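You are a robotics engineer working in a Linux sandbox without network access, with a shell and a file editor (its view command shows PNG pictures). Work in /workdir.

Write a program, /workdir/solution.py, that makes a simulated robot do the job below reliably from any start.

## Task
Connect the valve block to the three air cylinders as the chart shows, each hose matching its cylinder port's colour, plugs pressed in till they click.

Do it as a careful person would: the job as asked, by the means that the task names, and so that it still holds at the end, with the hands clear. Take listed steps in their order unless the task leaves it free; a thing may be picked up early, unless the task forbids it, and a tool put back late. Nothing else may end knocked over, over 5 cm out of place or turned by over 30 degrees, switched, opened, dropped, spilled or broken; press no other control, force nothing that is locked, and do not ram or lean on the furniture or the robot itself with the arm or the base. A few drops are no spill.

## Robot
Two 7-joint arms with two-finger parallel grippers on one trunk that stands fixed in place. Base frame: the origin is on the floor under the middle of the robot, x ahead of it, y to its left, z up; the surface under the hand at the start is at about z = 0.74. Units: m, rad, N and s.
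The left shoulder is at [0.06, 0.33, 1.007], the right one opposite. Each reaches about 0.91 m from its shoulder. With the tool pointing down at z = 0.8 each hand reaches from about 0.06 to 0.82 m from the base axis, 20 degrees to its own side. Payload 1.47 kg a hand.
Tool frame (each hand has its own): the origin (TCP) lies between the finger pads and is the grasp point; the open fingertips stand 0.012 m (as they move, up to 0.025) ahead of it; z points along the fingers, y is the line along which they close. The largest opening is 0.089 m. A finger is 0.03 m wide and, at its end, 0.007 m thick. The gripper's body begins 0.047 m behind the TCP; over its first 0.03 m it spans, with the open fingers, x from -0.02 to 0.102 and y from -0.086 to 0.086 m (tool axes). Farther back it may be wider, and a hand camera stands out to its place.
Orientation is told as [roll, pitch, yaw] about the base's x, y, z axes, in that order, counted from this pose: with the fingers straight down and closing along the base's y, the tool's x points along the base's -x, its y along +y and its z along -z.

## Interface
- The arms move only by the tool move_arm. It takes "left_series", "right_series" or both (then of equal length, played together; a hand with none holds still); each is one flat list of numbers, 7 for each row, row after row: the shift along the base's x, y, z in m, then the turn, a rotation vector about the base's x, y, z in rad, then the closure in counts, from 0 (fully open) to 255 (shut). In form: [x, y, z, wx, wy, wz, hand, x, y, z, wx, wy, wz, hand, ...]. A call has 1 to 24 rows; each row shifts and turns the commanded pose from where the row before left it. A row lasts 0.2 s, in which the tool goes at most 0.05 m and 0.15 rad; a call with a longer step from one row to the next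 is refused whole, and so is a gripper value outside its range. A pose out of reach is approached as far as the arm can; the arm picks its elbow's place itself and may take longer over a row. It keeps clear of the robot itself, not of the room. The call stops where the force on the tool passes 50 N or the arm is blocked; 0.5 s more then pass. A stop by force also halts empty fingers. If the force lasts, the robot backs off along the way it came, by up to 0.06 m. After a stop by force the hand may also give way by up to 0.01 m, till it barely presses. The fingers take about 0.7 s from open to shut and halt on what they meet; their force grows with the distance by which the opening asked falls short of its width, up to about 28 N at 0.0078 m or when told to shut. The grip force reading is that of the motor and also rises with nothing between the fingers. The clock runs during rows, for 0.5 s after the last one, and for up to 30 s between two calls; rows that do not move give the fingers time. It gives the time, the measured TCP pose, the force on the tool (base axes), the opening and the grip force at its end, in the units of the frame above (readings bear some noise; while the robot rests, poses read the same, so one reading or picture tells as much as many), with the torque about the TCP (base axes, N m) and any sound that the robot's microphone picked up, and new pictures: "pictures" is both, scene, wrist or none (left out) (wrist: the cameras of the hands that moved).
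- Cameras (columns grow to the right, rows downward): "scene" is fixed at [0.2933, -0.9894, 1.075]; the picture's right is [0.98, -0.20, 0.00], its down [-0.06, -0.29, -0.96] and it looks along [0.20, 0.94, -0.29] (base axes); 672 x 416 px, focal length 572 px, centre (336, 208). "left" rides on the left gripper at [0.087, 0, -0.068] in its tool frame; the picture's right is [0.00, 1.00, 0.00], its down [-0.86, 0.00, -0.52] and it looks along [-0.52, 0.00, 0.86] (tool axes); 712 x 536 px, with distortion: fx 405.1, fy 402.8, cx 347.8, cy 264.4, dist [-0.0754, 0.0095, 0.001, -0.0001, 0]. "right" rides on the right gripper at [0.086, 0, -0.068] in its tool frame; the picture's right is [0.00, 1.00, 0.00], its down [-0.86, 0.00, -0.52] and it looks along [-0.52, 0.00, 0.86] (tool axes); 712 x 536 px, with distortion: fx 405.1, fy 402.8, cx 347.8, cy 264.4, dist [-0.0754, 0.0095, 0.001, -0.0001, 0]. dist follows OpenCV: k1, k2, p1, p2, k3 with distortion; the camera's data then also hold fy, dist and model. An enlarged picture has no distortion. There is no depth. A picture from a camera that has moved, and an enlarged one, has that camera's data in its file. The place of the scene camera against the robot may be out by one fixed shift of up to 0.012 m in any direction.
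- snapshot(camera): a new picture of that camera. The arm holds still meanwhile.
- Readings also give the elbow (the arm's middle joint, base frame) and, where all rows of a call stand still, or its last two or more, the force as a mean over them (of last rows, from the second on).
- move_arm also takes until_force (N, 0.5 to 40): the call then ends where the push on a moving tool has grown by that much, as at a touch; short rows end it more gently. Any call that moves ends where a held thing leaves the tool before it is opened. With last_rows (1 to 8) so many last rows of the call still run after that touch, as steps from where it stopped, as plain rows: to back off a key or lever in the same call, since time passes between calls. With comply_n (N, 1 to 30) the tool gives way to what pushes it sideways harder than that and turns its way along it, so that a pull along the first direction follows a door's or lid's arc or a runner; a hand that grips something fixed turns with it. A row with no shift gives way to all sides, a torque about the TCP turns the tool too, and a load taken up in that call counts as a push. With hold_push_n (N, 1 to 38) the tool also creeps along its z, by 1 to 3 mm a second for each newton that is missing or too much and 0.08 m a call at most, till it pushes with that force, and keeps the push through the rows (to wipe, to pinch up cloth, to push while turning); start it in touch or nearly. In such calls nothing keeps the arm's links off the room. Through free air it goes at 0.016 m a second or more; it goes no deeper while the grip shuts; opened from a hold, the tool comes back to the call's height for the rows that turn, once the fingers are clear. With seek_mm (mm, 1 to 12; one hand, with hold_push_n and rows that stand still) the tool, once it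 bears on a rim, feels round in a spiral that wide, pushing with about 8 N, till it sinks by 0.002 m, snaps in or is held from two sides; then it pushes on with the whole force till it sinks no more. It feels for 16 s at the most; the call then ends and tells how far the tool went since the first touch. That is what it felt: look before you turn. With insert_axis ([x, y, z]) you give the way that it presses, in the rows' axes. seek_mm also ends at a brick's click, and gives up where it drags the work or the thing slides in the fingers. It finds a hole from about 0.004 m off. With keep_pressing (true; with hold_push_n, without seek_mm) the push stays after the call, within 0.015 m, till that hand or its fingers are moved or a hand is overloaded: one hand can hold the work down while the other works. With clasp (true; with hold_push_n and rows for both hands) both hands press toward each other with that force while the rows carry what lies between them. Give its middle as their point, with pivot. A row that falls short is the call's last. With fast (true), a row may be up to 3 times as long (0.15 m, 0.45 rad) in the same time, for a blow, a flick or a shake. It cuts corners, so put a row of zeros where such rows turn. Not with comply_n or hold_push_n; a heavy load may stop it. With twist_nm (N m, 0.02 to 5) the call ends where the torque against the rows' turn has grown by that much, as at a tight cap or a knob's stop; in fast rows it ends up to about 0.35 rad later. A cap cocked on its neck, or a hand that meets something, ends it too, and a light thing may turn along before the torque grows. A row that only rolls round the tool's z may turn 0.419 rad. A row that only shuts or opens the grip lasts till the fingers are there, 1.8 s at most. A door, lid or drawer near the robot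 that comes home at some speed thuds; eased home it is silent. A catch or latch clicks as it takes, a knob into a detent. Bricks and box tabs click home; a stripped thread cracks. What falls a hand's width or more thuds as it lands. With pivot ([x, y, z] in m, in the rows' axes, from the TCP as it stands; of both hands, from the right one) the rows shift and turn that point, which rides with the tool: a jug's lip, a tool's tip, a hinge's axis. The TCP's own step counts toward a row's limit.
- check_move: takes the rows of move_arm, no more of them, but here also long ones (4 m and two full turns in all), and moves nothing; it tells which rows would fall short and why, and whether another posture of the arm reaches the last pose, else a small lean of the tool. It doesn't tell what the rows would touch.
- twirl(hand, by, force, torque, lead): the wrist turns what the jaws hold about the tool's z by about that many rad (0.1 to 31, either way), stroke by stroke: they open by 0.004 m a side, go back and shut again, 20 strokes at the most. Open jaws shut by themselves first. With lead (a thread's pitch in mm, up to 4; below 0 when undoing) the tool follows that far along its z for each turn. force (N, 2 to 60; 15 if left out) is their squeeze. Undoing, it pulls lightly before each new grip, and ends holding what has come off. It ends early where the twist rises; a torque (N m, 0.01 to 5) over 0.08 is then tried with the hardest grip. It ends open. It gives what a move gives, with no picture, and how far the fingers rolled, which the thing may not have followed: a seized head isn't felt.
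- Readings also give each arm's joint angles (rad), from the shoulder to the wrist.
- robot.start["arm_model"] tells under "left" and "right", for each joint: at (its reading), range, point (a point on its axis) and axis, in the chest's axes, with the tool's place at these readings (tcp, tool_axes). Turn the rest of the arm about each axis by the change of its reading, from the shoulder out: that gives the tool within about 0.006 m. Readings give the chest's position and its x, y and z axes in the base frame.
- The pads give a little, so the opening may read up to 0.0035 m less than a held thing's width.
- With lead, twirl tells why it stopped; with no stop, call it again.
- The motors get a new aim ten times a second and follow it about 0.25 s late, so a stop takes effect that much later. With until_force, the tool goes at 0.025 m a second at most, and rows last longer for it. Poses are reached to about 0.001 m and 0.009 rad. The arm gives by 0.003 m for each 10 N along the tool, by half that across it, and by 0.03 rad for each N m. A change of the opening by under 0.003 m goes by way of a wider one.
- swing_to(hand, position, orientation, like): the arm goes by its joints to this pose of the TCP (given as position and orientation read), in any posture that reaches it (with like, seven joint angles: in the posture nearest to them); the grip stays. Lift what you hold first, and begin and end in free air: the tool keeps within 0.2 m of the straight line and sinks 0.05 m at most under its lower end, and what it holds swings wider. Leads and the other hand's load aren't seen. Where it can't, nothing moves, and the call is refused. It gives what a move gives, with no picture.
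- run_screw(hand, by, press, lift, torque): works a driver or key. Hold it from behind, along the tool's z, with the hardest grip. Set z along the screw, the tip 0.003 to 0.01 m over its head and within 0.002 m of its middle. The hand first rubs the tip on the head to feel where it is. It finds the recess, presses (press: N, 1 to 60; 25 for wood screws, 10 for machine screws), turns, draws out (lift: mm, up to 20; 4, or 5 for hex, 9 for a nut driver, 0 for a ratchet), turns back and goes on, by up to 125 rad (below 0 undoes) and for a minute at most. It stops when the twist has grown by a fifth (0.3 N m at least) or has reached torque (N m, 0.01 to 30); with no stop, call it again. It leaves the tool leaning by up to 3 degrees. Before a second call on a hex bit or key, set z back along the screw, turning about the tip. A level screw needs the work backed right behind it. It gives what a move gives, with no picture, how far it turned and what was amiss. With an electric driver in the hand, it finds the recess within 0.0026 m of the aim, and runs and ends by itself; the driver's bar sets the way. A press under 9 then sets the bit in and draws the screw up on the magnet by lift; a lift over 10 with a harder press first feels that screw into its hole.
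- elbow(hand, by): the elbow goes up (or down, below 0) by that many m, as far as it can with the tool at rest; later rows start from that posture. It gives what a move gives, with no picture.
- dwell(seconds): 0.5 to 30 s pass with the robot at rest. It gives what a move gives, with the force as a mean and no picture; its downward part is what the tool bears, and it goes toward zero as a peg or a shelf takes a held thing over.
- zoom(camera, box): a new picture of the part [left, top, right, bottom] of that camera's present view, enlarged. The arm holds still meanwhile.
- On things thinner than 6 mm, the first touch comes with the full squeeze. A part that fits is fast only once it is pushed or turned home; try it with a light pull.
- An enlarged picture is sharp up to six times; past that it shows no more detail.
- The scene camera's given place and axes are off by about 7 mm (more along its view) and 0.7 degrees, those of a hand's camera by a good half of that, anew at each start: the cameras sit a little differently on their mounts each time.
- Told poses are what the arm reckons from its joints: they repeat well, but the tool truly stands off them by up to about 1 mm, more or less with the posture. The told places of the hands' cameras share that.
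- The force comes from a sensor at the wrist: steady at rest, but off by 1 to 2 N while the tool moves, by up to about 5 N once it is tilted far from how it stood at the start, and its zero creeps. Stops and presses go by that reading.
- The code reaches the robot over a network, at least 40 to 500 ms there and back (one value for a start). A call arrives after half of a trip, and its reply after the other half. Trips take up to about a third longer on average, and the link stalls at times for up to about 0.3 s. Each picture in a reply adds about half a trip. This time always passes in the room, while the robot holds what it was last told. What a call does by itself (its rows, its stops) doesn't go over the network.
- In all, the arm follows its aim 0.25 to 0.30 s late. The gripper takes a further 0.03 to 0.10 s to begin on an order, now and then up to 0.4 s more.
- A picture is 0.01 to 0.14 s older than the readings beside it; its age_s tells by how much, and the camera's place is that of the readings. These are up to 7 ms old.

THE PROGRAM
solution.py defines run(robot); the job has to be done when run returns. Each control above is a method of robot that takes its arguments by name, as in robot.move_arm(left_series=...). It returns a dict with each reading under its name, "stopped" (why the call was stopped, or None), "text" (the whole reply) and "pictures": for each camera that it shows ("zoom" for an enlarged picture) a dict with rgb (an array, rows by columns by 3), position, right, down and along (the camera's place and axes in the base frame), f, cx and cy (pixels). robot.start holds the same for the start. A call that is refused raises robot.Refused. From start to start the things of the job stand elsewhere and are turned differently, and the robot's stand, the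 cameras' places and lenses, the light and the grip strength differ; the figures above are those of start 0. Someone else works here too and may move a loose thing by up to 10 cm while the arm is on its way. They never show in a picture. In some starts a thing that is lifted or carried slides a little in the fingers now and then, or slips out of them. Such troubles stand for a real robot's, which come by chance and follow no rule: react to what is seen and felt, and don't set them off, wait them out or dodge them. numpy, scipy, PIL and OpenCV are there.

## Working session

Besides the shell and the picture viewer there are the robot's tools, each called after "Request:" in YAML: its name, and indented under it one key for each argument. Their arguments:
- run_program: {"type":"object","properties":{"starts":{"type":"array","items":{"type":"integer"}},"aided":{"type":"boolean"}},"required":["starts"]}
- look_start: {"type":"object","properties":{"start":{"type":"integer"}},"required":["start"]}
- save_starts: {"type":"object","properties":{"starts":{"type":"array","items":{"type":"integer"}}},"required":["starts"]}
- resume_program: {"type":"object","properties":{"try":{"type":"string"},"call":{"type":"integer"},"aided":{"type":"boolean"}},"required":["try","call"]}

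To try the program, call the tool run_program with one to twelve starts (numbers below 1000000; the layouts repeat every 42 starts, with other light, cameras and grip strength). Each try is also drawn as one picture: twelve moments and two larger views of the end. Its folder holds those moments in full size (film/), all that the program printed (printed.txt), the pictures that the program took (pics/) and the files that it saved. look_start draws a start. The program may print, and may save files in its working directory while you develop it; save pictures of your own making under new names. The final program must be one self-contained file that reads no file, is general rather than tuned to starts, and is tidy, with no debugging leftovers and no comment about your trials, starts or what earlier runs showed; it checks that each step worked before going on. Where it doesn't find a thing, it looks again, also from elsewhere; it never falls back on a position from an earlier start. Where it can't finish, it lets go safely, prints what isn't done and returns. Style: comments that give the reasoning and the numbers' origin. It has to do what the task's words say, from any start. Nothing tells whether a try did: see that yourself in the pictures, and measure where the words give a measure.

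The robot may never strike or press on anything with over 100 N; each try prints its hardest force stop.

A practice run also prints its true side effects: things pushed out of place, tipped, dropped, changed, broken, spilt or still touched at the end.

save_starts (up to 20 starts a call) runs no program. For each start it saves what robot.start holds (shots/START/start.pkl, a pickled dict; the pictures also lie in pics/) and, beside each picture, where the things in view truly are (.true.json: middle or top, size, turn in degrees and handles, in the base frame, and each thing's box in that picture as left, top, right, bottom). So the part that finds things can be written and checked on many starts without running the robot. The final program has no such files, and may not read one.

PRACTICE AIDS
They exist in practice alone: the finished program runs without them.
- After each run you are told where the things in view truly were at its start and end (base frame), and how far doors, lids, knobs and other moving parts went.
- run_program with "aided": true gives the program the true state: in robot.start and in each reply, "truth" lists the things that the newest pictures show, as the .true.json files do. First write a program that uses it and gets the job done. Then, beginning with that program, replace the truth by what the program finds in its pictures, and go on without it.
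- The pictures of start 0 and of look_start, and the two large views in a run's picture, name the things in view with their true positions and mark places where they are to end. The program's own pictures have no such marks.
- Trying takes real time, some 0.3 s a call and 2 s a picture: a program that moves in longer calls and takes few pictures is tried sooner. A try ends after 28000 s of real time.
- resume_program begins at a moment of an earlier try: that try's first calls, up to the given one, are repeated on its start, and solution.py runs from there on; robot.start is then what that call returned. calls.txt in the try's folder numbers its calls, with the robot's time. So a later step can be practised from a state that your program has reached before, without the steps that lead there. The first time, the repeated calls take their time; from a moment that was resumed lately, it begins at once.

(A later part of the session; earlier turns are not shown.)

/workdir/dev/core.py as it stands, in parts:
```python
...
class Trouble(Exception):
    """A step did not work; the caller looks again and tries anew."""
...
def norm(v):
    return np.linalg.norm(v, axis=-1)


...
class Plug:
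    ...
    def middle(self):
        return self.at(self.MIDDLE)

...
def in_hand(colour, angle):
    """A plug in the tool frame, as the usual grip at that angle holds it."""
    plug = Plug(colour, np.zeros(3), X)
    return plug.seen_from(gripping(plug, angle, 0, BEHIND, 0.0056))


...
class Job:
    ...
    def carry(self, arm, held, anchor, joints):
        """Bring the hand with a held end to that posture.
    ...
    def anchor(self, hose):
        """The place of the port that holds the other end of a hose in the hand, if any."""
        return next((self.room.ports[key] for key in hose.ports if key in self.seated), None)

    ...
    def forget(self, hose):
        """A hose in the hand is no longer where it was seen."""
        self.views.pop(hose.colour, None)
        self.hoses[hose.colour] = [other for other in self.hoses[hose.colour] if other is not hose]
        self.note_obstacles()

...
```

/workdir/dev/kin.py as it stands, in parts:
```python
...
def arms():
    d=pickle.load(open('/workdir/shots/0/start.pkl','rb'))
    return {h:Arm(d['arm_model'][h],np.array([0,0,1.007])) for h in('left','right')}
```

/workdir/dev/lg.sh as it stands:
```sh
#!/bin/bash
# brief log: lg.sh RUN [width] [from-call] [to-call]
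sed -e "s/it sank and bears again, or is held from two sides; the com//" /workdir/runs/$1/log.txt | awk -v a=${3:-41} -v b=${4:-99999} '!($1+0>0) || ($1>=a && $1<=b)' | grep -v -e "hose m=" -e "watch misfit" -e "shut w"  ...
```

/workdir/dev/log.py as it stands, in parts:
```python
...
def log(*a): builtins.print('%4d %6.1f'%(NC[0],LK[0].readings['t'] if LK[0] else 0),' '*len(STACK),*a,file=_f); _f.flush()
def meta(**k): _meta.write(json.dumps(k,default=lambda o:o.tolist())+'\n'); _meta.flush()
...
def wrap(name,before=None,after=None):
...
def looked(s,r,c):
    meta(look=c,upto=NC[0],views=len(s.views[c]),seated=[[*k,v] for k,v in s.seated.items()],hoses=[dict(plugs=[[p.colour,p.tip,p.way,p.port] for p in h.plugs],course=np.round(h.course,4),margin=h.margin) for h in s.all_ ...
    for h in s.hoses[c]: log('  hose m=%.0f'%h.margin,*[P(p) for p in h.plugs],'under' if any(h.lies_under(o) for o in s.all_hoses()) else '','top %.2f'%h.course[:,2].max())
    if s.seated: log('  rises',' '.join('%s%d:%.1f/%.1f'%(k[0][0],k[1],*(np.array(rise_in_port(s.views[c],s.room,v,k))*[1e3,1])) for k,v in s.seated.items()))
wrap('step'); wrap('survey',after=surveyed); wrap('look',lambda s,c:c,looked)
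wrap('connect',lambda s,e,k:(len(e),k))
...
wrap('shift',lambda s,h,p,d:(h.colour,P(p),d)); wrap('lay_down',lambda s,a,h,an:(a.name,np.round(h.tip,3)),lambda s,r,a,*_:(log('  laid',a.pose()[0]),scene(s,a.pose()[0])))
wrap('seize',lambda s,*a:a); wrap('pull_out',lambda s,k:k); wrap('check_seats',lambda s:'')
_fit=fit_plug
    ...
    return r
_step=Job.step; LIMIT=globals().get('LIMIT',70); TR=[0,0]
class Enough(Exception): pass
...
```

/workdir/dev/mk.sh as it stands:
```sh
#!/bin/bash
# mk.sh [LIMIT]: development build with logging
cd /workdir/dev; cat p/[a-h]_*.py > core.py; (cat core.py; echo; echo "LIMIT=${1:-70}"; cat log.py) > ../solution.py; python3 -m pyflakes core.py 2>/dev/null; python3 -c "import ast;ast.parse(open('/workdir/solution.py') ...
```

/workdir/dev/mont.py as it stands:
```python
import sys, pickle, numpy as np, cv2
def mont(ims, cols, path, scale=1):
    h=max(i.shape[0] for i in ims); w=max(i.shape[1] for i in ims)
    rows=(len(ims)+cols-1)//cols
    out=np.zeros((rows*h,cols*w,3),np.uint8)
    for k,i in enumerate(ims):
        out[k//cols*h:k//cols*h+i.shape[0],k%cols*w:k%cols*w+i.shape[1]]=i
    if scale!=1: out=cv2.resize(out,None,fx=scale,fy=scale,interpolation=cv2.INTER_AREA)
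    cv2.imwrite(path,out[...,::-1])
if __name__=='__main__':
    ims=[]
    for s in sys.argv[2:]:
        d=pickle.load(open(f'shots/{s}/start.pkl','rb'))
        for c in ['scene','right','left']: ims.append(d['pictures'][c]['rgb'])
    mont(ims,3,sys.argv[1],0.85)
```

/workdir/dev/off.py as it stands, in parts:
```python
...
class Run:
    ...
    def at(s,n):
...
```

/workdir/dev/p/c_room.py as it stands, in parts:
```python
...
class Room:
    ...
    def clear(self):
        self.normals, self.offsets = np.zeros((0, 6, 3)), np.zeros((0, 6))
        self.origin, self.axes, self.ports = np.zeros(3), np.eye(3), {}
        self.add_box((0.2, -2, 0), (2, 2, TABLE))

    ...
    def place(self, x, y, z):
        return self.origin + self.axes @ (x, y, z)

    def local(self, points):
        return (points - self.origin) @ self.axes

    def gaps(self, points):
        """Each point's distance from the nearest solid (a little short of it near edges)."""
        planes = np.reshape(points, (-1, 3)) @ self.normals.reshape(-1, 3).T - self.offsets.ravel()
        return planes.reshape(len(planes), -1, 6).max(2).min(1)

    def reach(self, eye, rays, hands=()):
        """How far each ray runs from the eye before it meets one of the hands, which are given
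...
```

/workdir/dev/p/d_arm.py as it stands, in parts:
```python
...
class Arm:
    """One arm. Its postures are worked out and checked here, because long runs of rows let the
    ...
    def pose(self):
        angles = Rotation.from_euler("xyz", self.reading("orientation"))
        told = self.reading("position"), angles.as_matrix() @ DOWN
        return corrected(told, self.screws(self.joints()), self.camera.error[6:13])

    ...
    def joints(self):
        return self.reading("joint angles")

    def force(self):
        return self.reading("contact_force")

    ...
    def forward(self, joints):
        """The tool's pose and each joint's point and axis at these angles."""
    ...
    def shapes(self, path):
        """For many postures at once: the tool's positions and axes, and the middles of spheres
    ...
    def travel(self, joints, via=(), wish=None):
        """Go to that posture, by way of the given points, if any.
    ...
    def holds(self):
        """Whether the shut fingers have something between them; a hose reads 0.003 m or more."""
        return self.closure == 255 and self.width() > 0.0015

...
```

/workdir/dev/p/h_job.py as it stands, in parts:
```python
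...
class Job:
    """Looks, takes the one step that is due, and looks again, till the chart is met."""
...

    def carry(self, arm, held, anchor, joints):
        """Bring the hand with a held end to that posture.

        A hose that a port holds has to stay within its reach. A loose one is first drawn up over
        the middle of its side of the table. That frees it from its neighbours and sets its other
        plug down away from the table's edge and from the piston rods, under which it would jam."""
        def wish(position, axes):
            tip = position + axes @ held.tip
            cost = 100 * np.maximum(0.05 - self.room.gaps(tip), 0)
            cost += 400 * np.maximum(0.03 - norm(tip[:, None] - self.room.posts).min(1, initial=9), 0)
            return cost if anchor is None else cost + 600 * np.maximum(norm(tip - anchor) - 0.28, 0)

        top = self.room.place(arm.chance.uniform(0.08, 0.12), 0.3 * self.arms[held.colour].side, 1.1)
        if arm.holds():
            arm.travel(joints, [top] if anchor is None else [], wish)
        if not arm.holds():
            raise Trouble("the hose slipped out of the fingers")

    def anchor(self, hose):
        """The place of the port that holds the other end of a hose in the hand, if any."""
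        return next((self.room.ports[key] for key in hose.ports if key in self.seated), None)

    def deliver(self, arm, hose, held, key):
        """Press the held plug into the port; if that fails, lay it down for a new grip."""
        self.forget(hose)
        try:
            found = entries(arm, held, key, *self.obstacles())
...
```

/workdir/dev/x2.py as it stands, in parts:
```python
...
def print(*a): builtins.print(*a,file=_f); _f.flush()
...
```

```bash
cd /workdir/dev; export OMP_NUM_THREADS=1; cat > t32.py <<'E'
"replay logged travels with the present router"
from off import *
REC=[]
def rec(kind):
    def f(s,q,*a):
        REC.append((kind,s.forward(q)[0][0],norm(s.forward(q)[0][0]-s.forward(s.joints())[0][0]),q)); s.link.readings[s.name+'_joint angles']=q
    return f
Arm.feel=rec('F'); Arm.swing=rec('s'); HOLD=[False]; Arm.holds=lambda s:HOLD[0]
verbose=sys.argv[1]=='v'
for run in sys.argv[2:]:
    R=Run(run); S=[m for m in R.all if 'swing' in m and m['q1'] is not None and m['tag']!='survey']; G=[]
    for m in S:
        if G and m['call']==G[-1][-1]['call']+1 and m['swing']['hand']==G[-1][-1]['swing']['hand'] and m['tag']==G[-1][-1]['tag']: G[-1].append(m)
        else: G.append([m])
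    st=collections.defaultdict(list)
    for g in G:
        if g[0]['call']>520: break
        tag=g[0]['tag']; job=R.at(g[0]['call']); arm=R.arm[g[0]['swing']['hand']]
        for h,q in zip(('left','right'),g[0]['q0']): R.link.readings[h+'_joint angles']=q
        goal=np.array(g[-1]['swing']['like']); REC.clear(); t=time.time(); HOLD[0]=tag=='connect'; p0=arm.forward(arm.joints())[0][0]
        try:
            if tag=='connect':
                col='blue' if arm.name=='left' else 'red'; half=[h for h in job.hoses[col] if len(h.ports)==1]
                if half: job.forget(half[0])
                job.carry(arm,in_hand(col,56),job.anchor(half[0]) if half else None,goal)
                if verbose: print('  ',g[0]['call'],arm.name,'anch' if half else 'loose',np.round(R.room.local(p0),2),*[np.round(R.room.local(r[1]),2) for r in REC])
            else: arm.travel(goal)
        except Trouble as e: print('  ',g[0]['call'],tag,e,np.round(R.room.local(p0),2),np.round(R.room.local(arm.forward(goal)[0][0]),2)); continue
        st[tag].append((time.time()-t,len(g),sum(r[0]=='s' for r in REC),sum(r[0]=='F' for r in REC),sum(r[2] for r in REC if r[0]=='F')))
    print(run,*['%s n=%d %s'%(k,len(v),np.round(np.mean(v,0),2)) for k,v in st.items()],sep='\n    ')
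E
(python3 t32.py v 017_start9 022_start5 > /tmp/a1.txt 2>&1 &  python3 t32.py v 022_start22 022_start11 > /tmp/a2.txt 2>&1; wait); cat /tmp/a1.txt /tmp/a2.txt | sed 's/  */ /g; s/\[ /[/g; s/ \]/]/g' | cut -c1-260
```

```text
 75 right loose [0.08 -0.18 0.82] [0.09 -0.22 0.85] [0.11 -0.26 0.97] [0.11 -0.3 1.1] [0.14 -0.17 1.03] [0.11 -0.07 0.97] [0.04 -0.02 0.92] [-0.05 -0. 0.92] [-0.07 0.05 0.86]
 131 right anch [0.05 -0.18 0.83] [0.04 -0.15 0.97] [0.05 -0.08 1.01] [0.05 0. 1.05] [0.08 0.01 0.96] [0.07 0.01 0.89]
 142 left loose [0.14 0.21 0.9] [0.15 0.22 0.92] [0.14 0.25 1.02] [0.1 0.3 1.1] [-0.01 0.29 1.15] [-0.15 0.29 1.16] [-0.28 0.31 1.11] [-0.28 0.31 1.1]
 167 right anch [-0.12 -0.14 0.83] [-0.13 -0.14 0.83] [-0.08 -0.1 0.92] [-0.05 -0.08 1.03] [0.03 -0.03 0.97] [0.07 0.01 0.89]
 188 left loose [-0.06 0.19 0.82] [-0.01 0.26 0.87] [0.02 0.33 0.93] [0.09 0.32 1.02] [0.11 0.3 1.1] [0.09 0.19 1.08] [0.05 0.09 1.06] [-0.03 -0. 1.03] [-0.12 -0.06 0.99] [-0.08 -0.03 0.93] [-0.07 -0. 0.86]
 219 left anch [-0.07 0.22 0.82] [-0.11 0.22 0.89] [-0.13 0.14 0.88] [-0.18 0.07 0.89] [-0.09 0.01 0.9] [-0.01 -0.01 0.89]
 226 right loose [0.04 -0.22 0.9] [0.07 -0.22 0.96] [0.11 -0.25 1.04] [0.12 -0.3 1.1] [-0.01 -0.31 1.13] [-0.14 -0.34 1.13] [-0.27 -0.38 1.1] [-0.28 -0.41 1.1]
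 271 left anch [0.04 0.19 0.82] [-0.02 0.21 0.84] [-0.08 0.23 0.84] [-0.1 0.12 0.87] [-0.14 0.05 0.91] [-0.07 -0.02 0.91] [-0.04 -0.05 0.89]
 302 right loose [-0.02 -0.22 0.82] [0.04 -0.3 0.88] [0.07 -0.3 0.98] [0.09 -0.3 1.1] [0.03 -0.24 1.07] [-0.08 -0.19 1.02] [-0.06 -0.11 0.94] [-0.07 -0.12 0.86]
 336 right anch [-0. -0.21 0.82] [0.01 -0.25 0.85] [0.03 -0.3 0.89] [0.11 -0.28 0.89] [0.16 -0.27 0.88] [0.17 -0.13 0.89]
 375 left loose [0.05 0.37 0.82] [0.11 0.35 0.85] [0.13 0.34 0.9] [0.13 0.32 1.] [0.12 0.3 1.1] [0.04 0.23 1.05] [-0.08 0.17 0.99] [-0.06 0.12 0.93] [-0.07 0.12 0.86]
 408 left anch [0.08 0.27 0.82] [0.1 0.32 0.88] [0.07 0.23 0.93] [0.09 0.13 0.89]
 439 right loose [-0.05 -0.31 0.82] [-0.05 -0.31 0.82] [0.01 -0.3 0.9] [0.07 -0.29 0.99] [0.11 -0.3 1.1] [0.12 -0.25 0.98] [0.13 -0.22 0.89]
017_start9
 look n=108 [0.15 1.06 1.21 0.16 0.02]
 take_plug n=14 [0.58 1.14 1.86 1.07 0.09]
 connect n=13 [0.91 2.23 0. 6.31 0.6]
 measure n=11 [0.62 1.18 1.82 0.64 0.07]
 shift n=4 [0.67 1.5 2.25 0.75 0.1]
 lay_down n=6 [0.48 1.5 1.17 1.33 0.11]
 85 right loose [-0.04 -0.19 0.82] [-0.01 -0.17 0.89] [0.06 -0.23 0.99] [0.11 -0.3 1.1] [0.12 -0.17 1.04] [0.09 -0.07 0.98] [0.03 -0.01 0.92] [-0.05 0. 0.9] [-0.07 0.04 0.86]
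 134 right anch [-0.04 -0.19 0.82] [-0.13 -0.11 0.85] [-0.06 -0.08 0.94] [-0.01 -0.07 1.05] [0.06 -0.02 0.97] [0.07 0.01 0.89]
 165 left loose [-0.05 0.21 0.82] [-0.03 0.26 0.88] [-0.02 0.32 0.94] [0.07 0.32 1.02] [0.11 0.3 1.1] [0.09 0.18 1.08] [0.03 0.07 1.05] [-0.06 -0.01 1.01] [-0.17 -0.05 0.96] [-0.09 -0.03 0.93] [-0.07 0.01 0.86]
 211 left anch [-0.04 0.24 0.82] [-0.11 0.18 0.83] [-0.1 0.09 0.89] [-0.13 -0. 0.96] [-0.06 -0.02 0.93] [-0.01 -0.01 0.89]
 272 right loose [-0.05 -0.31 0.82] [-0.03 -0.31 0.83] [0.03 -0.31 0.9] [0.07 -0.31 1.] [0.09 -0.3 1.1] [-0.01 -0.26 1.09] [-0.11 -0.24 1.04] [-0.07 -0.14 1.] [-0.06 -0.1 0.93] [-0.07 -0.12 0.86]
 321 right anch [-0.05 -0.28 0.82] [-0.02 -0.29 0.85] [0.01 -0.3 0.9] [0.06 -0.33 0.96] [0.12 -0.23 0.93] [0.17 -0.13 0.9] [0.17 -0.13 0.89]
 410 right anch [0.2 -0.21 0.82] [0.18 -0.14 0.89] [0.14 -0.08 0.97] [0.1 -0.03 1.04] [0.01 0.03 1.01] [-0.09 0.07 0.99] [-0.07 0.08 0.86]
022_start5
 look n=107 [0.08 1.12 1.25 0.05 0.]
 take_plug n=10 [0.53 2.1 2.2 0.7 0.06]
 connect n=7 [1.08 2.57 0. 7. 0.69]
 measure n=7 [0.09 1.43 1.57 0. 0.]
 75 right loose [-0.07 -0.17 0.82] [-0.04 -0.19 0.88] [0.04 -0.24 0.98] [0.08 -0.3 1.1] [0.1 -0.18 1.04] [0.08 -0.08 0.98] [0.01 -0.02 0.92] [-0.07 0. 0.88] [-0.07 0.04 0.86]
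 124 right anch [-0.11 -0.13 0.82] [-0.11 -0.04 0.91] [-0.06 -0.01 0.88] [-0.01 0. 0.87] [0.07 0.01 0.89]
 172 left loose [0.12 0.26 0.82] [0.12 0.28 0.84] [0.13 0.3 0.97] [0.12 0.3 1.1] [0.07 0.18 1.07] [-0. 0.09 1.03] [-0.1 0.03 0.99] [-0.07 0.01 0.86]
 217 left anch [0.13 0.16 0.83] [0.12 0.17 0.91] [0.11 0.2 1.] [0.13 0.02 1.03] [0.08 -0.09 1.04] [-0.01 -0.13 1.01] [-0.12 -0.11 0.98] [-0.04 -0.1 0.89]
 266 right loose [0.1 -0.28 0.82] [0.14 -0.29 0.9] [0.13 -0.29 1.01] [0.1 -0.3 1.1] [-0. -0.25 1.1] [-0.11 -0.22 1.07] [-0.08 -0.11 1.02] [-0.06 -0.08 0.94] [-0.07 -0.12 0.86]
 336 right loose [-0.01 -0.39 0.82] [0.01 -0.33 0.87] [0.05 -0.29 0.95] [0.09 -0.29 1.02] [0.12 -0.3 1.1] [0.08 -0.14 1.08] [-0.01 -0.1 1.03] [-0.11 -0.17 0.96] [-0.09 -0.15 0.92] [-0.07 -0.12 0.86]
022_start22
 look n=130 [0.08 1.15 1.29 0.05 0.01]
 take_plug n=8 [0.35 1.75 2. 0.38 0.04]
 connect n=6 [1.04 2.5 0. 7.17 0.75]
 measure n=5 [0.01 1. 1.4 0. 0.]
 lay_down n=3 [0.65 2. 2. 0.67 0.04]
 shift n=2 [1.22 2. 2. 2. 0.21]
 seize n=1 [1.1 3. 3. 0. 0.]
 87 right loose [-0.08 -0.11 0.82] [-0.07 -0.09 0.88] [-0.07 -0.09 0.94] [0. -0.14 0.99] [0.06 -0.21 1.05] [0.11 -0.3 1.1] [0.13 -0.17 1.03] [0.09 -0.06 0.97] [0.01 0.01 0.91] [-0.08 0.03 0.9] [-0.07 0.05 0.86]
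 187 look the right arm has no free way there [-0.55 -1.04 0.99] [0.07 0.06 1.09]
 267 take_plug the right arm has no free way there [-0.63 -0.85 1.] [0.07 -0.29 0.82]
 275 right loose [0.07 -0.28 0.82] [0.07 -0.29 0.83] [0.1 -0.29 0.96] [0.1 -0.3 1.1] [0.13 -0.16 1.03] [0.09 -0.04 0.96] [0.01 0.03 0.9] [-0.08 0.05 0.88] [-0.07 0.05 0.86]
 324 right anch [0.07 -0.19 0.83] [0.07 -0.15 0.91] [0.05 -0.11 1.] [0.05 -0.04 1.04] [0.04 0.03 1.09] [0.1 0.01 0.99] [0.07 0.01 0.89]
 356 left loose [-0.02 0.26 0.82] [-0.04 0.29 0.83] [0.02 0.29 0.9] [0.07 0.3 0.99] [0.1 0.3 1.1] [0.06 0.21 1.07] [-0.01 0.12 1.04] [-0.1 0.06 1.] [-0.07 0.01 0.86]
 403 left anch [-0.02 0.25 0.83] [-0.01 0.24 0.9] [-0.01 0.25 0.98] [-0.04 0.13 1.02] [-0.12 0.01 1.08] [-0.07 -0.04 0.98] [-0.01 -0.01 0.89]
 490 right loose [0.11 -0.39 0.82] [0.11 -0.38 0.87] [0.12 -0.34 0.99] [0.1 -0.3 1.1] [0.1 -0.33 0.99] [0.04 -0.29 0.91] [-0.08 -0.19 0.88] [-0.07 -0.13 0.86]
022_start11
 look n=124 [0.12 1.23 1.35 0.04 0.]
 take_plug n=7 [0.64 1.57 1.57 0.71 0.06]
 connect n=6 [1.04 3.33 0. 7.5 0.77]
 measure n=6 [0.62 1.83 2.33 0. 0.]
 seize n=1 [0.44 2. 3. 0. 0.]
 lay_down n=1 [0.7 4. 3. 0. 0.]
```

```bash
cd /workdir/dev; export OMP_NUM_THREADS=1; python3 - <<'E'
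s=open('p/h_job.py').read()
i=s.index('    def carry('); j=s.index('    def anchor(')
s=s[:i]+'''    def carry(self, arm, held, anchor, joints):
        """Bring the hand with a held end to that posture.

        A hose that a port holds has to stay within its reach. A loose one is first drawn up over
        the middle of its side of the table. That frees it from its neighbours and sets its other
        plug down away from the table's edge and from the piston rods, under which it would jam.
        The hand comes down again before it nears the fixture, so as not to drag that plug along."""
        def wish(position, axes):
            tip, tail = (position + axes @ held.at(behind) for behind in (0, 0.08))
            cost = 100 * np.maximum(0.05 - self.room.gaps(tip), 0)
            cost += 400 * np.maximum(0.03 - norm(tip[:, None] - self.room.posts).min(1, initial=9), 0)
            if anchor is not None:
                cost += 600 * np.maximum(norm(tail - anchor - 0.07 * Z) - 0.26, 0)
            return cost

        side, via = self.arms[held.colour].side, []
        if anchor is None:
            via.append(self.room.place(arm.chance.uniform(0.08, 0.12), 0.3 * side, 1.1))
            if side * self.room.local(arm.forward(joints)[0][0])[1] < 0.16:
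                via.append(self.room.place(0.0, 0.24 * side, 0.89))
        if arm.holds():
            arm.travel(joints, via, wish)
        if not arm.holds():
            raise Trouble("the hose slipped out of the fingers")

'''+s[j:]
open('p/h_job.py','w').write(s)
s=open('log.py').read()
s=s.replace("_step=Job.step;",'''FE=[]
_slide=Arm.slide
def feel(s,q):
    F0=s.force(); start, limit = s.pose(), min(8 + 3 * s.snags, 25)
    def slide(s,*a,**k):
        r=_slide(s,*a,**k)
        if not done:
            done.append(1); j=s.joints(); path=s.shapes(np.linspace(j,q,9))[0]
            FE.append('%.2f/%.0f/%.0f'%(np.abs(j-q).max(),norm(path-path[0]).max()*1e3,norm(s.force()-F0))); meta(felt=q,got=j,hand=s.name,call=NC[0],F=s.force()-F0,stopped=r['stopped'])
        return r
    done=[]; Arm.slide=slide
    try: return _feel(s,q)
    finally: Arm.slide=_slide
_feel=Arm.feel; Arm.feel=feel
_travel=Arm.travel
def travel(s,q,*a):
    FE.clear(); t=LK[0].readings['t'] if LK[0] else 0
    try: return _travel(s,q,*a)
    except Trouble as e: log('  travel:',e,np.round(s.room.local(s.pose()[0]),2),'to',np.round(s.room.local(s.forward(q)[0][0]),2)); raise
    finally:
        if FE: log('  felt',s.name,'%.0fs'%(LK[0].readings['t']-t),*FE)
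Arm.travel=travel
_step=Job.step;''')
s=s.replace("wrap('pull_out',lambda s,k:k)","wrap('pull_out',lambda s,k:k)")
s=s.replace('''    for h in s.hoses[c]: log('  hose m=%.0f'%h.margin,''','''    for h in s.hoses[c]:
        if len(h.ports)==1: log('  free end',h.ports,[(np.round(s.room.local(p.middle()),2).tolist(),np.round(p.way,1).tolist()) for p in h.plugs if not p.port])
    for h in s.hoses[c]: log('  hose m=%.0f'%h.margin,''')
open('log.py','w').write(s)
E
./mk.sh 11; python3 t32.py v 022_start5 | sed 's/  */ /g; s/\[ /[/g; s/ \]/]/g' | cut -c1-260 | head -8
```

```text
1932 core.py
 85 right loose [-0.04 -0.19 0.82] [0.01 -0.19 0.85] [0.08 -0.24 0.97] [0.11 -0.3 1.1] [0.09 -0.21 1.01] [0. -0.24 0.89] [0.02 -0.15 0.88] [-0.01 -0.05 0.88] [-0.07 0.05 0.89] [-0.07 0.04 0.86]
 134 right anch [-0.04 -0.19 0.82] [-0.08 -0.18 0.89] [-0.12 -0.17 0.93] [-0.06 -0.08 0.9] [-0. -0.02 0.88] [0.07 0.01 0.89]
 165 left loose [-0.05 0.21 0.82] [-0.06 0.29 0.86] [-0.08 0.35 0.9] [0.03 0.33 0.99] [0.11 0.3 1.1] [0.08 0.28 1.01] [-0. 0.24 0.89] [-0.06 0.18 0.91] [-0.12 0.14 0.93] [-0.09 0.07 0.9] [-0.07 0.01 0.86]
 211 left anch [-0.04 0.24 0.82] [-0.15 0.19 0.86] [-0.17 0.05 0.88] [-0.08 -0. 0.89] [-0.01 -0.01 0.89]
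 272 right loose [-0.05 -0.31 0.82] [-0.06 -0.37 0.89] [-0.1 -0.42 0.95] [0.01 -0.38 1.02] [0.09 -0.3 1.1] [0.08 -0.26 0.98] [0. -0.24 0.89] [-0.07 -0.24 0.91] [-0.07 -0.12 0.86]
 321 right anch [-0.05 -0.28 0.82] [0.01 -0.29 0.85] [0.08 -0.33 0.9] [0.14 -0.25 0.89] [0.19 -0.18 0.88] [0.17 -0.13 0.89]
 410 right anch [0.2 -0.21 0.82] [0.21 -0.18 0.88] [0.22 -0.15 0.95] [0.22 -0.11 1.02] [0.13 -0.01 1.] [0.03 0.07 0.97] [-0.09 0.12 0.94] [-0.07 0.08 0.86]
022_start5
```

Request:
run_program:
  starts: [5,7,11,22,34,24]
  aided: true

```text
start 5: the program ran to its end; ended at 768 s after 331 calls; force stops 0; side effects: none; picture: runs/023_start5/film.png
truly, at the start (base frame, m): blue air hose middle [0.579, 0.241, 0.743]; blue hose plug middle [0.466, 0.303, 0.747], turned -108.0 degrees; blue hose plug middle [0.451, 0.259, 0.747], turned -108.0 degrees; red air hose middle [0.593, -0.14, 0.743]; red hose plug middle [0.464, -0.149, 0.747], turned -73.0 degrees; red hose plug middle [0.477, -0.194, 0.747], turned -73.0 degrees; blue air hose middle [0.748, 0.383, 0.745]; blue hose plug middle [0.623, 0.41, 0.747], turned -90.0 degrees; blue hose plug middle [0.621, 0.362, 0.747], turned -92.0 degrees; blue air hose middle [0.688, 0.442, 0.745]; blue hose plug middle [0.563, 0.482, 0.747], turned -96.0 degrees; blue hose plug middle [0.564, 0.436, 0.747], turned -100.0 degrees; red air hose middle [0.564, -0.324, 0.743]; red hose plug middle [0.457, -0.259, 0.747], turned -118.0 degrees; red hose plug middle [0.436, -0.301, 0.747], turned -118.0 degrees; red air hose middle [0.669, -0.394, 0.743]
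truly, at the end (base frame, m): blue air hose middle [0.54, 0.002, 0.809]; blue hose plug middle [0.62, -0.05, 0.788], turned 101.0 degrees; blue hose plug middle [0.528, 0.066, 0.788], turned -82.0 degrees; red air hose middle [0.621, 0.169, 0.887]; red hose plug middle [0.528, 0.108, 0.787], turned -71.0 degrees; red hose plug middle [0.7, 0.14, 0.787], turned -18.0 degrees; blue air hose middle [0.747, 0.383, 0.745]; blue hose plug middle [0.623, 0.41, 0.747], turned -91.0 degrees; blue hose plug middle [0.618, 0.362, 0.747], turned -92.0 degrees; blue air hose middle [0.688, 0.442, 0.745]; blue hose plug middle [0.563, 0.482, 0.747], turned -96.0 degrees; blue hose plug middle [0.564, 0.436, 0.747], turned -100.0 degrees; red air hose middle [0.663, -0.156, 0.75]; red hose plug middle [0.543, -0.065, 0.787], turned -107.0 degrees; red hose plug middle [0.581, -0.301, 0.747], turned -44.0 degrees; red air hose middle [0.669, -0.394, 0.743]

start 7: the program ran to its end; ended at 386 s after 193 calls; force stops 0; side effects: none; picture: runs/023_start7/film.png
truly, at the start (base frame, m): blue air hose middle [0.525, 0.075, 0.782]; blue hose plug middle [0.494, 0.174, 0.748], turned -65.0 degrees; blue hose plug middle [0.48, 0.123, 0.747], turned -87.0 degrees; red air hose middle [0.639, -0.208, 0.746]; red hose plug middle [0.523, -0.19, 0.747], turned -106.0 degrees; red hose plug middle [0.51, -0.235, 0.747], turned -106.0 degrees; blue air hose middle [0.65, 0.316, 0.743]; blue hose plug middle [0.523, 0.302, 0.747], turned -73.0 degrees; blue hose plug middle [0.536, 0.257, 0.747], turned -73.0 degrees; blue air hose middle [0.78, 0.485, 0.743]; blue hose plug middle [0.652, 0.495, 0.747], turned -84.0 degrees; blue hose plug middle [0.657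, 0.449, 0.747], turned -84.0 degrees; red air hose middle [0.701, -0.208, 0.743]; red hose plug middle [0.577, -0.24, 0.747], turned -65.0 degrees; red hose plug middle [0.597, -0.282, 0.747], turned -65.0 degrees; red air hose middle [0.707, -0.317, 0.743]
truly, at the end (base frame, m): blue air hose middle [0.522, 0.072, 0.782]; blue hose plug middle [0.494, 0.174, 0.748], turned -65.0 degrees; blue hose plug middle [0.48, 0.123, 0.747], turned -87.0 degrees; red air hose middle [0.526, -0.159, 0.751]; red hose plug middle [0.443, -0.238, 0.747], turned -51.0 degrees; red hose plug middle [0.474, -0.279, 0.747], turned -42.0 degrees; blue air hose middle [0.65, 0.316, 0.743]; blue hose plug middle [0.523, 0.302, 0.747], turned -73.0 degrees; blue hose plug middle [0.536, 0.257, 0.747], turned -73.0 degrees; blue air hose middle [0.78, 0.485, 0.743]; blue hose plug middle [0.652, 0.495, 0.747], turned -84.0 degrees; blue hose plug middle [0.657, 0.449, 0.747], turned -84.0 degrees; red air hose middle [0.591, -0.003, 0.795]; red hose plug middle [0.527, -0.166, 0.75], turned -167.0 degrees; red hose plug middle [0.578, 0.108, 0.788], turned -98.0 degrees; red air hose middle [0.707, -0.317, 0.743]

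start 11: the program ran to its end; ended at 396 s after 175 calls; force stops 0; side effects: none; picture: runs/023_start11/film.png
truly, at the start (base frame, m): blue air hose middle [0.747, 0.061, 0.743]; blue hose plug middle [0.641, 0.132, 0.747], turned -113.0 degrees; blue hose plug middle [0.622, 0.089, 0.747], turned -113.0 degrees; red air hose middle [0.547, -0.263, 0.744]; red hose plug middle [0.426, -0.222, 0.747], turned -78.0 degrees; red hose plug middle [0.444, -0.262, 0.747], turned -81.0 degrees; blue air hose middle [0.611, 0.183, 0.743]; blue hose plug middle [0.483, 0.198, 0.747], turned -86.0 degrees; blue hose plug middle [0.487, 0.151, 0.747], turned -86.0 degrees; blue air hose middle [0.588, 0.259, 0.743]; blue hose plug middle [0.472, 0.312, 0.747], turned -104.0 degrees; blue hose plug middle [0.46, 0.266, 0.747], turned -104.0 degrees; red air hose middle [0.688, -0.445, 0.743]; red hose plug middle [0.575, -0.383, 0.747], turned -108.0 degrees; red hose plug middle [0.561, -0.428, 0.747], turned -108.0 degrees; red air hose middle [0.741, -0.526, 0.743]
truly, at the end (base frame, m): blue air hose middle [0.747, 0.061, 0.743]; blue hose plug middle [0.641, 0.132, 0.747], turned -113.0 degrees; blue hose plug middle [0.622, 0.089, 0.747], turned -113.0 degrees; red air hose middle [0.61, -0.13, 0.788]; red hose plug middle [0.528, -0.042, 0.787], turned -79.0 degrees; red hose plug middle [0.554, -0.253, 0.748], turned -2.0 degrees; blue air hose middle [0.611, 0.183, 0.743]; blue hose plug middle [0.483, 0.198, 0.747], turned -86.0 degrees; blue hose plug middle [0.487, 0.151, 0.747], turned -86.0 degrees; blue air hose middle [0.588, 0.259, 0.743]; blue hose plug middle [0.472, 0.312, 0.747], turned -104.0 degrees; blue hose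 plug middle [0.46, 0.266, 0.747], turned -104.0 degrees; red air hose middle [0.688, -0.446, 0.743]; red hose plug middle [0.575, -0.383, 0.747], turned -109.0 degrees; red hose plug middle [0.561, -0.428, 0.747], turned -108.0 degrees; red air hose middle [0.741, -0.526, 0.743]

start 22: the program ran to its end; ended at 660 s after 286 calls; force stops 0; side effects: none; picture: runs/023_start22/film.png
truly, at the start (base frame, m): blue air hose middle [0.752, 0.363, 0.764]; blue hose plug middle [0.629, 0.349, 0.747], turned -70.0 degrees; blue hose plug middle [0.646, 0.304, 0.747], turned -70.0 degrees; red air hose middle [0.56, -0.087, 0.743]; red hose plug middle [0.432, -0.074, 0.747], turned -85.0 degrees; red hose plug middle [0.436, -0.121, 0.747], turned -85.0 degrees; blue air hose middle [0.613, 0.297, 0.743]; blue hose plug middle [0.486, 0.316, 0.747], turned -88.0 degrees; blue hose plug middle [0.488, 0.27, 0.747], turned -88.0 degrees; blue air hose middle [0.629, 0.487, 0.743]; blue hose plug middle [0.508, 0.53, 0.747], turned -99.0 degrees; blue hose plug middle [0.5, 0.483, 0.747], turned -99.0 degrees; red air hose middle [0.73, -0.225, 0.743]; red hose plug middle [0.61, -0.178, 0.747], turned -101.0 degrees; red hose plug middle [0.601, -0.224, 0.747], turned -101.0 degrees; red air hose middle [0.604, -0.338, 0.743]
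truly, at the end (base frame, m): blue air hose middle [0.605, 0.047, 0.802]; blue hose plug middle [0.528, 0.116, 0.787], turned -89.0 degrees; blue hose plug middle [0.62, 0.0, 0.787], turned 74.0 degrees; red air hose middle [0.616, 0.24, 0.818]; red hose plug middle [0.528, 0.158, 0.787], turned -69.0 degrees; red hose plug middle [0.7, 0.19, 0.787], turned 71.0 degrees; blue air hose middle [0.613, 0.301, 0.743]; blue hose plug middle [0.486, 0.316, 0.747], turned -87.0 degrees; blue hose plug middle [0.488, 0.27, 0.747], turned -88.0 degrees; blue air hose middle [0.629, 0.487, 0.743]; blue hose plug middle [0.508, 0.53, 0.747], turned -99.0 degrees; blue hose plug middle [0.5, 0.483, 0.747], turned -99.0 degrees; red air hose middle [0.73, -0.226, 0.743]; red hose plug middle [0.61, -0.178, 0.747], turned -102.0 degrees; red hose plug middle [0.601, -0.224, 0.747], turned -101.0 degrees; red air hose middle [0.604, -0.338, 0.743]

start 34: the program ran to its end; ended at 592 s after 292 calls; force stops 0; side effects: none; picture: runs/023_start34/film.png
truly, at the start (base frame, m): blue air hose middle [0.656, 0.08, 0.743]; blue hose plug middle [0.543, 0.149, 0.747], turned -111.0 degrees; blue hose plug middle [0.53, 0.087, 0.747], turned -108.0 degrees; red air hose middle [0.601, -0.354, 0.743]; red hose plug middle [0.49, -0.288, 0.747], turned -110.0 degrees; red hose plug middle [0.474, -0.332, 0.747], turned -110.0 degrees; blue air hose middle [0.608, 0.151, 0.745]; blue hose plug middle [0.474, 0.156, 0.747], turned -83.0 degrees; blue hose plug middle [0.493, 0.11, 0.747], turned -87.0 degrees; blue air hose middle [0.748, 0.326, 0.743]; blue hose plug middle [0.62, 0.325, 0.747], turned -79.0 degrees; blue hose plug middle [0.629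, 0.279, 0.747], turned -79.0 degrees; red air hose middle [0.751, -0.385, 0.773]; red hose plug middle [0.634, -0.362, 0.747], turned -92.0 degrees; red hose plug middle [0.633, -0.41, 0.747], turned -91.0 degrees; red air hose middle [0.621, -0.506, 0.743]
truly, at the end (base frame, m): blue air hose middle [0.658, 0.08, 0.743]; blue hose plug middle [0.546, 0.15, 0.747], turned -110.0 degrees; blue hose plug middle [0.53, 0.087, 0.747], turned -108.0 degrees; red air hose middle [0.606, -0.35, 0.743]; red hose plug middle [0.509, -0.265, 0.747], turned -116.0 degrees; red hose plug middle [0.472, -0.332, 0.747], turned -110.0 degrees; blue air hose middle [0.608, -0.159, 0.818]; blue hose plug middle [0.528, -0.084, 0.788], turned -84.0 degrees; blue hose plug middle [0.62, -0.2, 0.787], turned -24.0 degrees; blue air hose middle [0.748, 0.326, 0.743]; blue hose plug middle [0.62, 0.325, 0.747], turned -79.0 degrees; blue hose plug middle [0.629, 0.279, 0.747], turned -79.0 degrees; red air hose middle [0.622, 0.025, 0.879]; red hose plug middle [0.528, -0.042, 0.787], turned -91.0 degrees; red hose plug middle [0.7, -0.01, 0.787], turned 2.0 degrees; red air hose middle [0.621, -0.506, 0.743]

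start 24: the program ran to its end; ended at 612 s after 299 calls; force stops 0; side effects: none; picture: runs/023_start24/film.png
truly, at the start (base frame, m): blue air hose middle [0.407, 0.027, 0.77]; blue hose plug middle [0.343, 0.094, 0.747], turned -95.0 degrees; blue hose plug middle [0.27, 0.021, 0.729], turned -42.0 degrees; red air hose middle [0.494, -0.344, 0.745]; red hose plug middle [0.366, -0.291, 0.747], turned -105.0 degrees; red hose plug middle [0.375, -0.349, 0.747], turned -106.0 degrees; blue air hose middle [0.496, 0.199, 0.743]; blue hose plug middle [0.37, 0.225, 0.747], turned -91.0 degrees; blue hose plug middle [0.369, 0.178, 0.747], turned -91.0 degrees; blue air hose middle [0.544, 0.312, 0.743]; blue hose plug middle [0.416, 0.299, 0.747], turned -73.0 degrees; blue hose plug middle [0.43, 0.254, 0.747], turned -73.0 degrees; red air hose middle [0.573, -0.42, 0.743]; red hose plug middle [0.464, -0.354, 0.747], turned -106.0 degrees; red hose plug middle [0.446, -0.399, 0.747], turned -110.0 degrees; red air hose middle [0.564, -0.54, 0.743]
truly, at the end (base frame, m): blue air hose middle [0.541, 0.377, 0.75]; blue hose plug middle [0.438, 0.365, 0.747], turned -46.0 degrees; blue hose plug middle [0.435, 0.314, 0.747], turned -45.0 degrees; red air hose middle [0.52, 0.091, 0.847]; red hose plug middle [0.428, 0.008, 0.788], turned -91.0 degrees; red hose plug middle [0.6, 0.04, 0.788], turned -13.0 degrees; blue air hose middle [0.45, 0.019, 0.797]; blue hose plug middle [0.468, 0.185, 0.748], turned -15.0 degrees; blue hose plug middle [0.428, -0.034, 0.788], turned -94.0 degrees; blue air hose middle [0.533, 0.307, 0.743]; blue hose plug middle [0.405, 0.284, 0.747], turned -71.0 degrees; blue hose plug middle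 [0.423, 0.248, 0.747], turned -76.0 degrees; red air hose middle [0.574, -0.419, 0.743]; red hose plug middle [0.464, -0.353, 0.747], turned -106.0 degrees; red hose plug middle [0.446, -0.399, 0.747], turned -110.0 degrees; red air hose middle [0.564, -0.54, 0.743]
```

```bash
cd /workdir/dev; for s in 5 7 11 34; do echo == $s; ./lg.sh 023_start$s 200 | sed 's/ | .*//' | tail -n +3; done
```

```text
== 5
 65 123.5 take_plug (right, < [ 0.471 -0.148 0.747] [-0.96 -0.28 -0. ] 0.57>, angle 56)
 82 194.7 felt right 50s 0.01/1/0 0.01/1/0 0.04/1/1 0.09/1/1 0.14/2/1 0.26/1/1 0.46/4/2 0.02/1/1
 82 194.7 press_in ((valve, 1), 20)
 94 213.4 PRESS right True depth 13.9 off along -0.6 across 0.2 Fend [2.8 2.5 1.3]
 100 222.3 look red
 113 245.6 free end [(valve, 1)] [([0.11, -0.19, 0.75], [0.3, -0.9, -0.4])]
 113 245.6 connect (1, (red, 0))
 113 245.6 take_plug (right, < [ 0.641 -0.148 0.754] [ 0.31 -0.85 -0.42] 0.62>, angle 56)
 117 267.0 felt right 21s 0.16/2/1 0.28/3/0
 127 304.4 felt right 29s 0.02/1/0 0.08/1/1 0.19/3/1 0.02/1/1 0.17/1/1
 127 304.4 press_in ((red, 0), 40)
 141 326.6 PRESS right True depth 13.2 off along 0.4 across 0.2 Fend [4.5 3.7 3.7]
 147 339.2 connect (6, (valve, 2))
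 147 339.2 take_plug (left, < [0.459 0.255 0.747] [-0.95 0.3 -0. ] 0.80>, angle 56)
 152 355.9 felt right 17s 0.07/1/0 0.67/8/0
 155 363.2 felt left 7s 0.09/2/1
 172 434.4 felt left 63s 0.07/1/1 0.03/1/1 0.04/2/1 0.07/1/0 0.09/2/0 0.09/2/0 0.16/1/1 0.18/2/0 0.34/3/0 0.08/1/1 0.16/2/0
 172 434.4 press_in ((valve, 2), 10)
 184 452.4 PRESS left True depth 13.1 off along 0.2 across 0.2 Fend [ 2.6 -1.6 1.3]
 190 461.2 look blue
 203 482.0 free end [(valve, 2)] [([0.15, 0.3, 0.75], [0.6, 0.8, -0.0])]
 203 482.0 connect (1, (blue, 2))
 203 482.0 take_plug (left, < [0.677 0.341 0.747] [ 0.62 0.79 -0. ] 1.01>, angle 56)
 205 501.8 felt left 20s 0.02/1/1
 217 545.8 felt left 35s 0.04/1/0 0.08/3/0 0.10/2/0 0.14/2/1 0.24/2/1 0.89/16/0
 217 545.8 press_in ((blue, 2), -40)
 229 566.1 PRESS left True depth 12.1 off along -0.0 across -0.6 Fend [ 2.9 -1.7 2. ]
 235 577.4 look red
 239 586.0 felt left 9s 0.24/1/0
 253 610.0 connect (4, (valve, 5))
 253 610.0 take_plug (right, < [ 0.464 -0.264 0.747] [-0.88 0.47 -0. ] 0.69>, angle 56)
 270 677.9 felt right 47s 0.01/1/1 0.03/1/0 0.04/2/1 0.05/1/1 0.11/1/1 0.17/1/1 0.44/2/1 0.61/4/1 0.24/1/1
 270 677.9 press_in ((valve, 5), 10)
 283 702.4 PRESS right False depth -0.1 off along -0.2 across 0.2 Fend [1.1 0.1 1.3]
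 313 742.2 PRESS right False depth 11.8 off along 11.7 across 0.5 Fend [8.9 5.2 0.3]
 325 756.7 PRESS right False depth 17.2 off along -10.4 across -5.2 Fend [1.2 1.2 2.9]
 330 766.7 TROUBLE the plug did not get over its port
 331 768.2 ENOUGH real 1162 s
== 7
 44 65.3 [(red, (valve, 1), (red, 0)), (blue, (valve, 2), (blue, 2)), (red, (valve, 5), (red, 1)), (blue, (valve, 0), (blue, 1)), (red, (red, 2), (valve, 4)), (blue, (blue, 0), (valve, 3))]
 44 65.3 look red
 56 81.9 look blue
 69 106.8 connect (6, (valve, 1))
 69 106.8 take_plug (right, < [ 0.603 -0.279 0.747] [-0.9 -0.43 -0. ] 0.56>, angle 56)
 84 169.3 felt right 41s 0.09/2/2 0.09/1/1 0.18/2/1 0.14/2/1 0.23/1/1 0.01/1/0 0.03/2/1 0.06/2/1
 84 169.3 press_in ((valve, 1), -10)
 96 183.8 PRESS right True depth 12.1 off along -0.6 across 0.7 Fend [3.1 2.2 2.8]
 102 191.9 look red
 105 197.6 felt left 6s 0.06/1/0
 107 207.4 felt right 10s 0.00/1/1 0.04/2/1
 118 220.5 free end [(valve, 1)] [([0.05, -0.2, 0.75], [0.2, -1.0, -0.1])]
 119 228.8 connect (1, (red, 0))
 119 228.8 shift (red, < [ 0.626 -0.156 0.748] [ 0.2 -0.98 -0.07] 1.05>, 0.03)
 123 242.4 felt right 14s 0.09/1/0 0.06/2/1
 128 250.4 lay_down (right)
 129 256.0 felt right 6s 0.18/1/0
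 132 263.2 laid [ 0.5123 -0.1229 0.817 ]
 134 265.8 look red
 138 277.4 felt right 12s 0.32/2/0
 149 288.9 free end [(valve, 1)] [([-0.05, -0.2, 0.75], [0.2, -0.9, -0.3])]
 149 288.9 connect (1, (red, 0))
 149 288.9 shift (red, < [ 0.526 -0.16 0.751] [ 0.18 -0.94 -0.28] 0.75>, 0.03)
 152 307.3 felt right 18s 0.05/2/1
 155 310.2 STOP move_arm stopped in row 4 (right hand): F changed by as much as was asked [] [-0.5, -1.0, 1.8]
 155 310.2 TROUBLE the fingers met something on their way down
 156 312.5 look red
 159 320.3 felt right 8s 0.05/1/0
 170 333.2 free end [(valve, 1)] [([-0.05, -0.2, 0.75], [0.2, -1.0, -0.2])]
 170 333.2 connect (1, (red, 0))
 170 333.2 shift (red, < [ 0.526 -0.159 0.751] [ 0.19 -0.95 -0.25] 0.78>, 0.03)
 173 351.9 felt right 19s 0.13/1/1
 178 361.1 lay_down (right)
 178 361.1 TROUBLE the hose slipped out of the fingers
 179 362.5 look red
 182 370.9 felt right 8s 0.03/1/1
 193 386.1 free end [(valve, 1)] [([-0.05, -0.2, 0.75], [0.2, -1.0, -0.2])]
 193 386.1 ENOUGH real 555 s
== 11
 42 74.3 [(red, (valve, 1), (red, 0)), (blue, (valve, 2), (blue, 2)), (red, (valve, 5), (red, 1)), (blue, (valve, 0), (blue, 1)), (red, (red, 2), (valve, 4)), (blue, (blue, 0), (valve, 3))]
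 43 78.9 look red
 57 108.8 look blue
 70 130.1 connect (6, (valve, 1))
 70 130.1 take_plug (right, < [ 0.433 -0.222 0.747] [-0.98 -0.2 -0. ] 0.78>, angle 62)
 89 210.0 felt right 54s 0.00/1/1 0.01/1/0 0.08/2/1 0.14/2/1 0.04/3/1 0.03/2/1 0.19/2/1 0.13/2/1 0.07/1/1 0.02/2/1
 89 210.0 press_in ((valve, 1), 10)
 101 227.9 PRESS right True depth 13.5 off along 1.1 across -0.4 Fend [1.8 2.1 1.1]
 107 236.8 look red
 109 246.2 felt left 9s 0.02/1/0
 125 276.5 free end [(valve, 1)] [([0.03, -0.14, 0.75], [-0.2, -0.9, -0.3])]
 126 286.2 connect (1, (red, 0))
 126 286.2 shift (red, < [ 0.556 -0.247 0.75 ] [-0.21 -0.94 -0.27] 0.75>, 0.03)
 126 286.2 TROUBLE a red hose cannot be reached
 127 291.0 look red
 140 310.9 free end [(valve, 1)] [([0.03, -0.14, 0.75], [-0.2, -1.0, -0.2])]
 141 320.1 connect (1, (red, 0))
 141 320.1 shift (red, < [ 0.555 -0.247 0.749] [-0.2 -0.96 -0.22] 0.72>, 0.03)
 141 320.1 TROUBLE a red hose cannot be reached
 142 324.9 look red
 157 350.1 free end [(valve, 1)] [([0.03, -0.14, 0.75], [-0.2, -0.9, -0.3])]
 158 359.6 connect (1, (red, 0))
 158 359.6 shift (red, < [ 0.556 -0.247 0.75 ] [-0.2 -0.94 -0.26] 0.76>, 0.03)
 158 359.6 TROUBLE a red hose cannot be reached
 159 364.5 look red
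 174 386.8 free end [(valve, 1)] [([0.03, -0.14, 0.75], [-0.2, -1.0, -0.2])]
 175 396.3 ENOUGH real 519 s
== 34
 42 67.7 [(red, (valve, 1), (red, 0)), (blue, (valve, 2), (blue, 2)), (red, (valve, 5), (red, 1)), (blue, (valve, 0), (blue, 1)), (red, (red, 2), (valve, 4)), (blue, (blue, 0), (valve, 3))]
 43 71.7 look red
 57 98.2 look blue
 72 120.4 connect (6, (valve, 1))
 72 120.4 take_plug (right, < [ 0.642 -0.363 0.747] [-1. 0.01 -0. ] 0.63>, angle 62)
 88 186.2 felt right 45s 0.01/2/0 0.02/1/0 0.04/3/0 0.10/3/0 0.17/2/0 0.36/3/1 0.10/2/0 0.12/2/0
 88 186.2 press_in ((valve, 1), 10)
 100 200.7 PRESS right True depth 13.6 off along -0.3 across 0.1 Fend [0.8 2.6 1.2]
 106 208.4 look red
 108 217.2 felt left 9s 0.01/1/1
 122 237.3 free end [(valve, 1)] [([0.11, -0.25, 0.75], [0.5, -0.9, -0.0])]
 123 246.2 connect (1, (red, 0))
 123 246.2 shift (red, < [ 0.64 -0.354 0.747] [ 0.49 -0.87 -0. ] 0.73>, 0.03)
 128 262.8 felt right 14s 0.06/1/0
 133 270.5 lay_down (right)
 134 275.8 felt right 5s 0.19/1/0
 135 280.5 STOP move_arm stopped in row 6 (right hand): F changed by as much as was asked [] [0.1, -0.2, 0.0]
 137 282.8 laid [ 0.5138 -0.3104 0.83 ]
 139 285.2 look red
 142 294.4 felt right 8s 0.02/2/0
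 153 307.3 free end [(valve, 1)] [([0.02, -0.24, 0.75], [0.5, -0.8, -0.0])]
 154 316.4 connect (1, (red, 0))
 154 316.4 take_plug (right, < [ 0.548 -0.341 0.747] [ 0.53 -0.85 -0. ] 0.74>, angle 62)
 158 329.8 felt right 12s 0.06/2/0
 171 372.0 felt right 36s 0.05/1/1 0.03/2/0 0.16/2/0 0.29/3/0 0.28/4/1 0.10/4/1
 171 372.0 press_in ((red, 0), 40)
 184 390.4 PRESS right True depth 14.4 off along 0.1 across 0.1 Fend [2.7 1.8 3.3]
 190 400.7 connect (6, (valve, 2))
 190 400.7 take_plug (left, < [0.482 0.157 0.747] [-0.99 -0.11 -0. ] 0.77>, angle 56)
 195 414.8 felt right 14s 0.11/3/0 0.71/7/1
 212 468.0 felt left 42s 0.05/1/1 0.00/1/0 0.02/2/0 0.01/2/1 0.01/2/0 0.14/2/0 0.27/2/1 0.04/1/0
 212 468.0 press_in ((valve, 2), 10)
 224 482.4 PRESS left True depth 13.1 off along -0.2 across 0.1 Fend [ 2.6 -2.5 0.9]
 230 489.8 look blue
 243 505.8 free end [(valve, 2)] [([0.09, 0.23, 0.76], [-0.6, -0.2, -0.8])]
 243 505.8 connect (1, (blue, 2))
 243 505.8 take_plug (left, < [0.616 0.129 0.763] [-0.63 -0.17 -0.75] 1.15>, angle 56)
 258 550.9 felt left 26s 0.15/2/1 0.05/2/1 0.33/1/1 0.61/3/1 0.04/2/1
 258 550.9 press_in ((blue, 2), -40)
 269 567.8 PRESS left False depth 0.8 off along 1.6 across -1.4 Fend [ 0.8 -1.6 3.1]
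 286 581.3 PRESS left True depth 14.3 off along 1.5 across 0.0 Fend [ 4.5 -4.7 5.8]
 292 591.8 ENOUGH real 941 s
```

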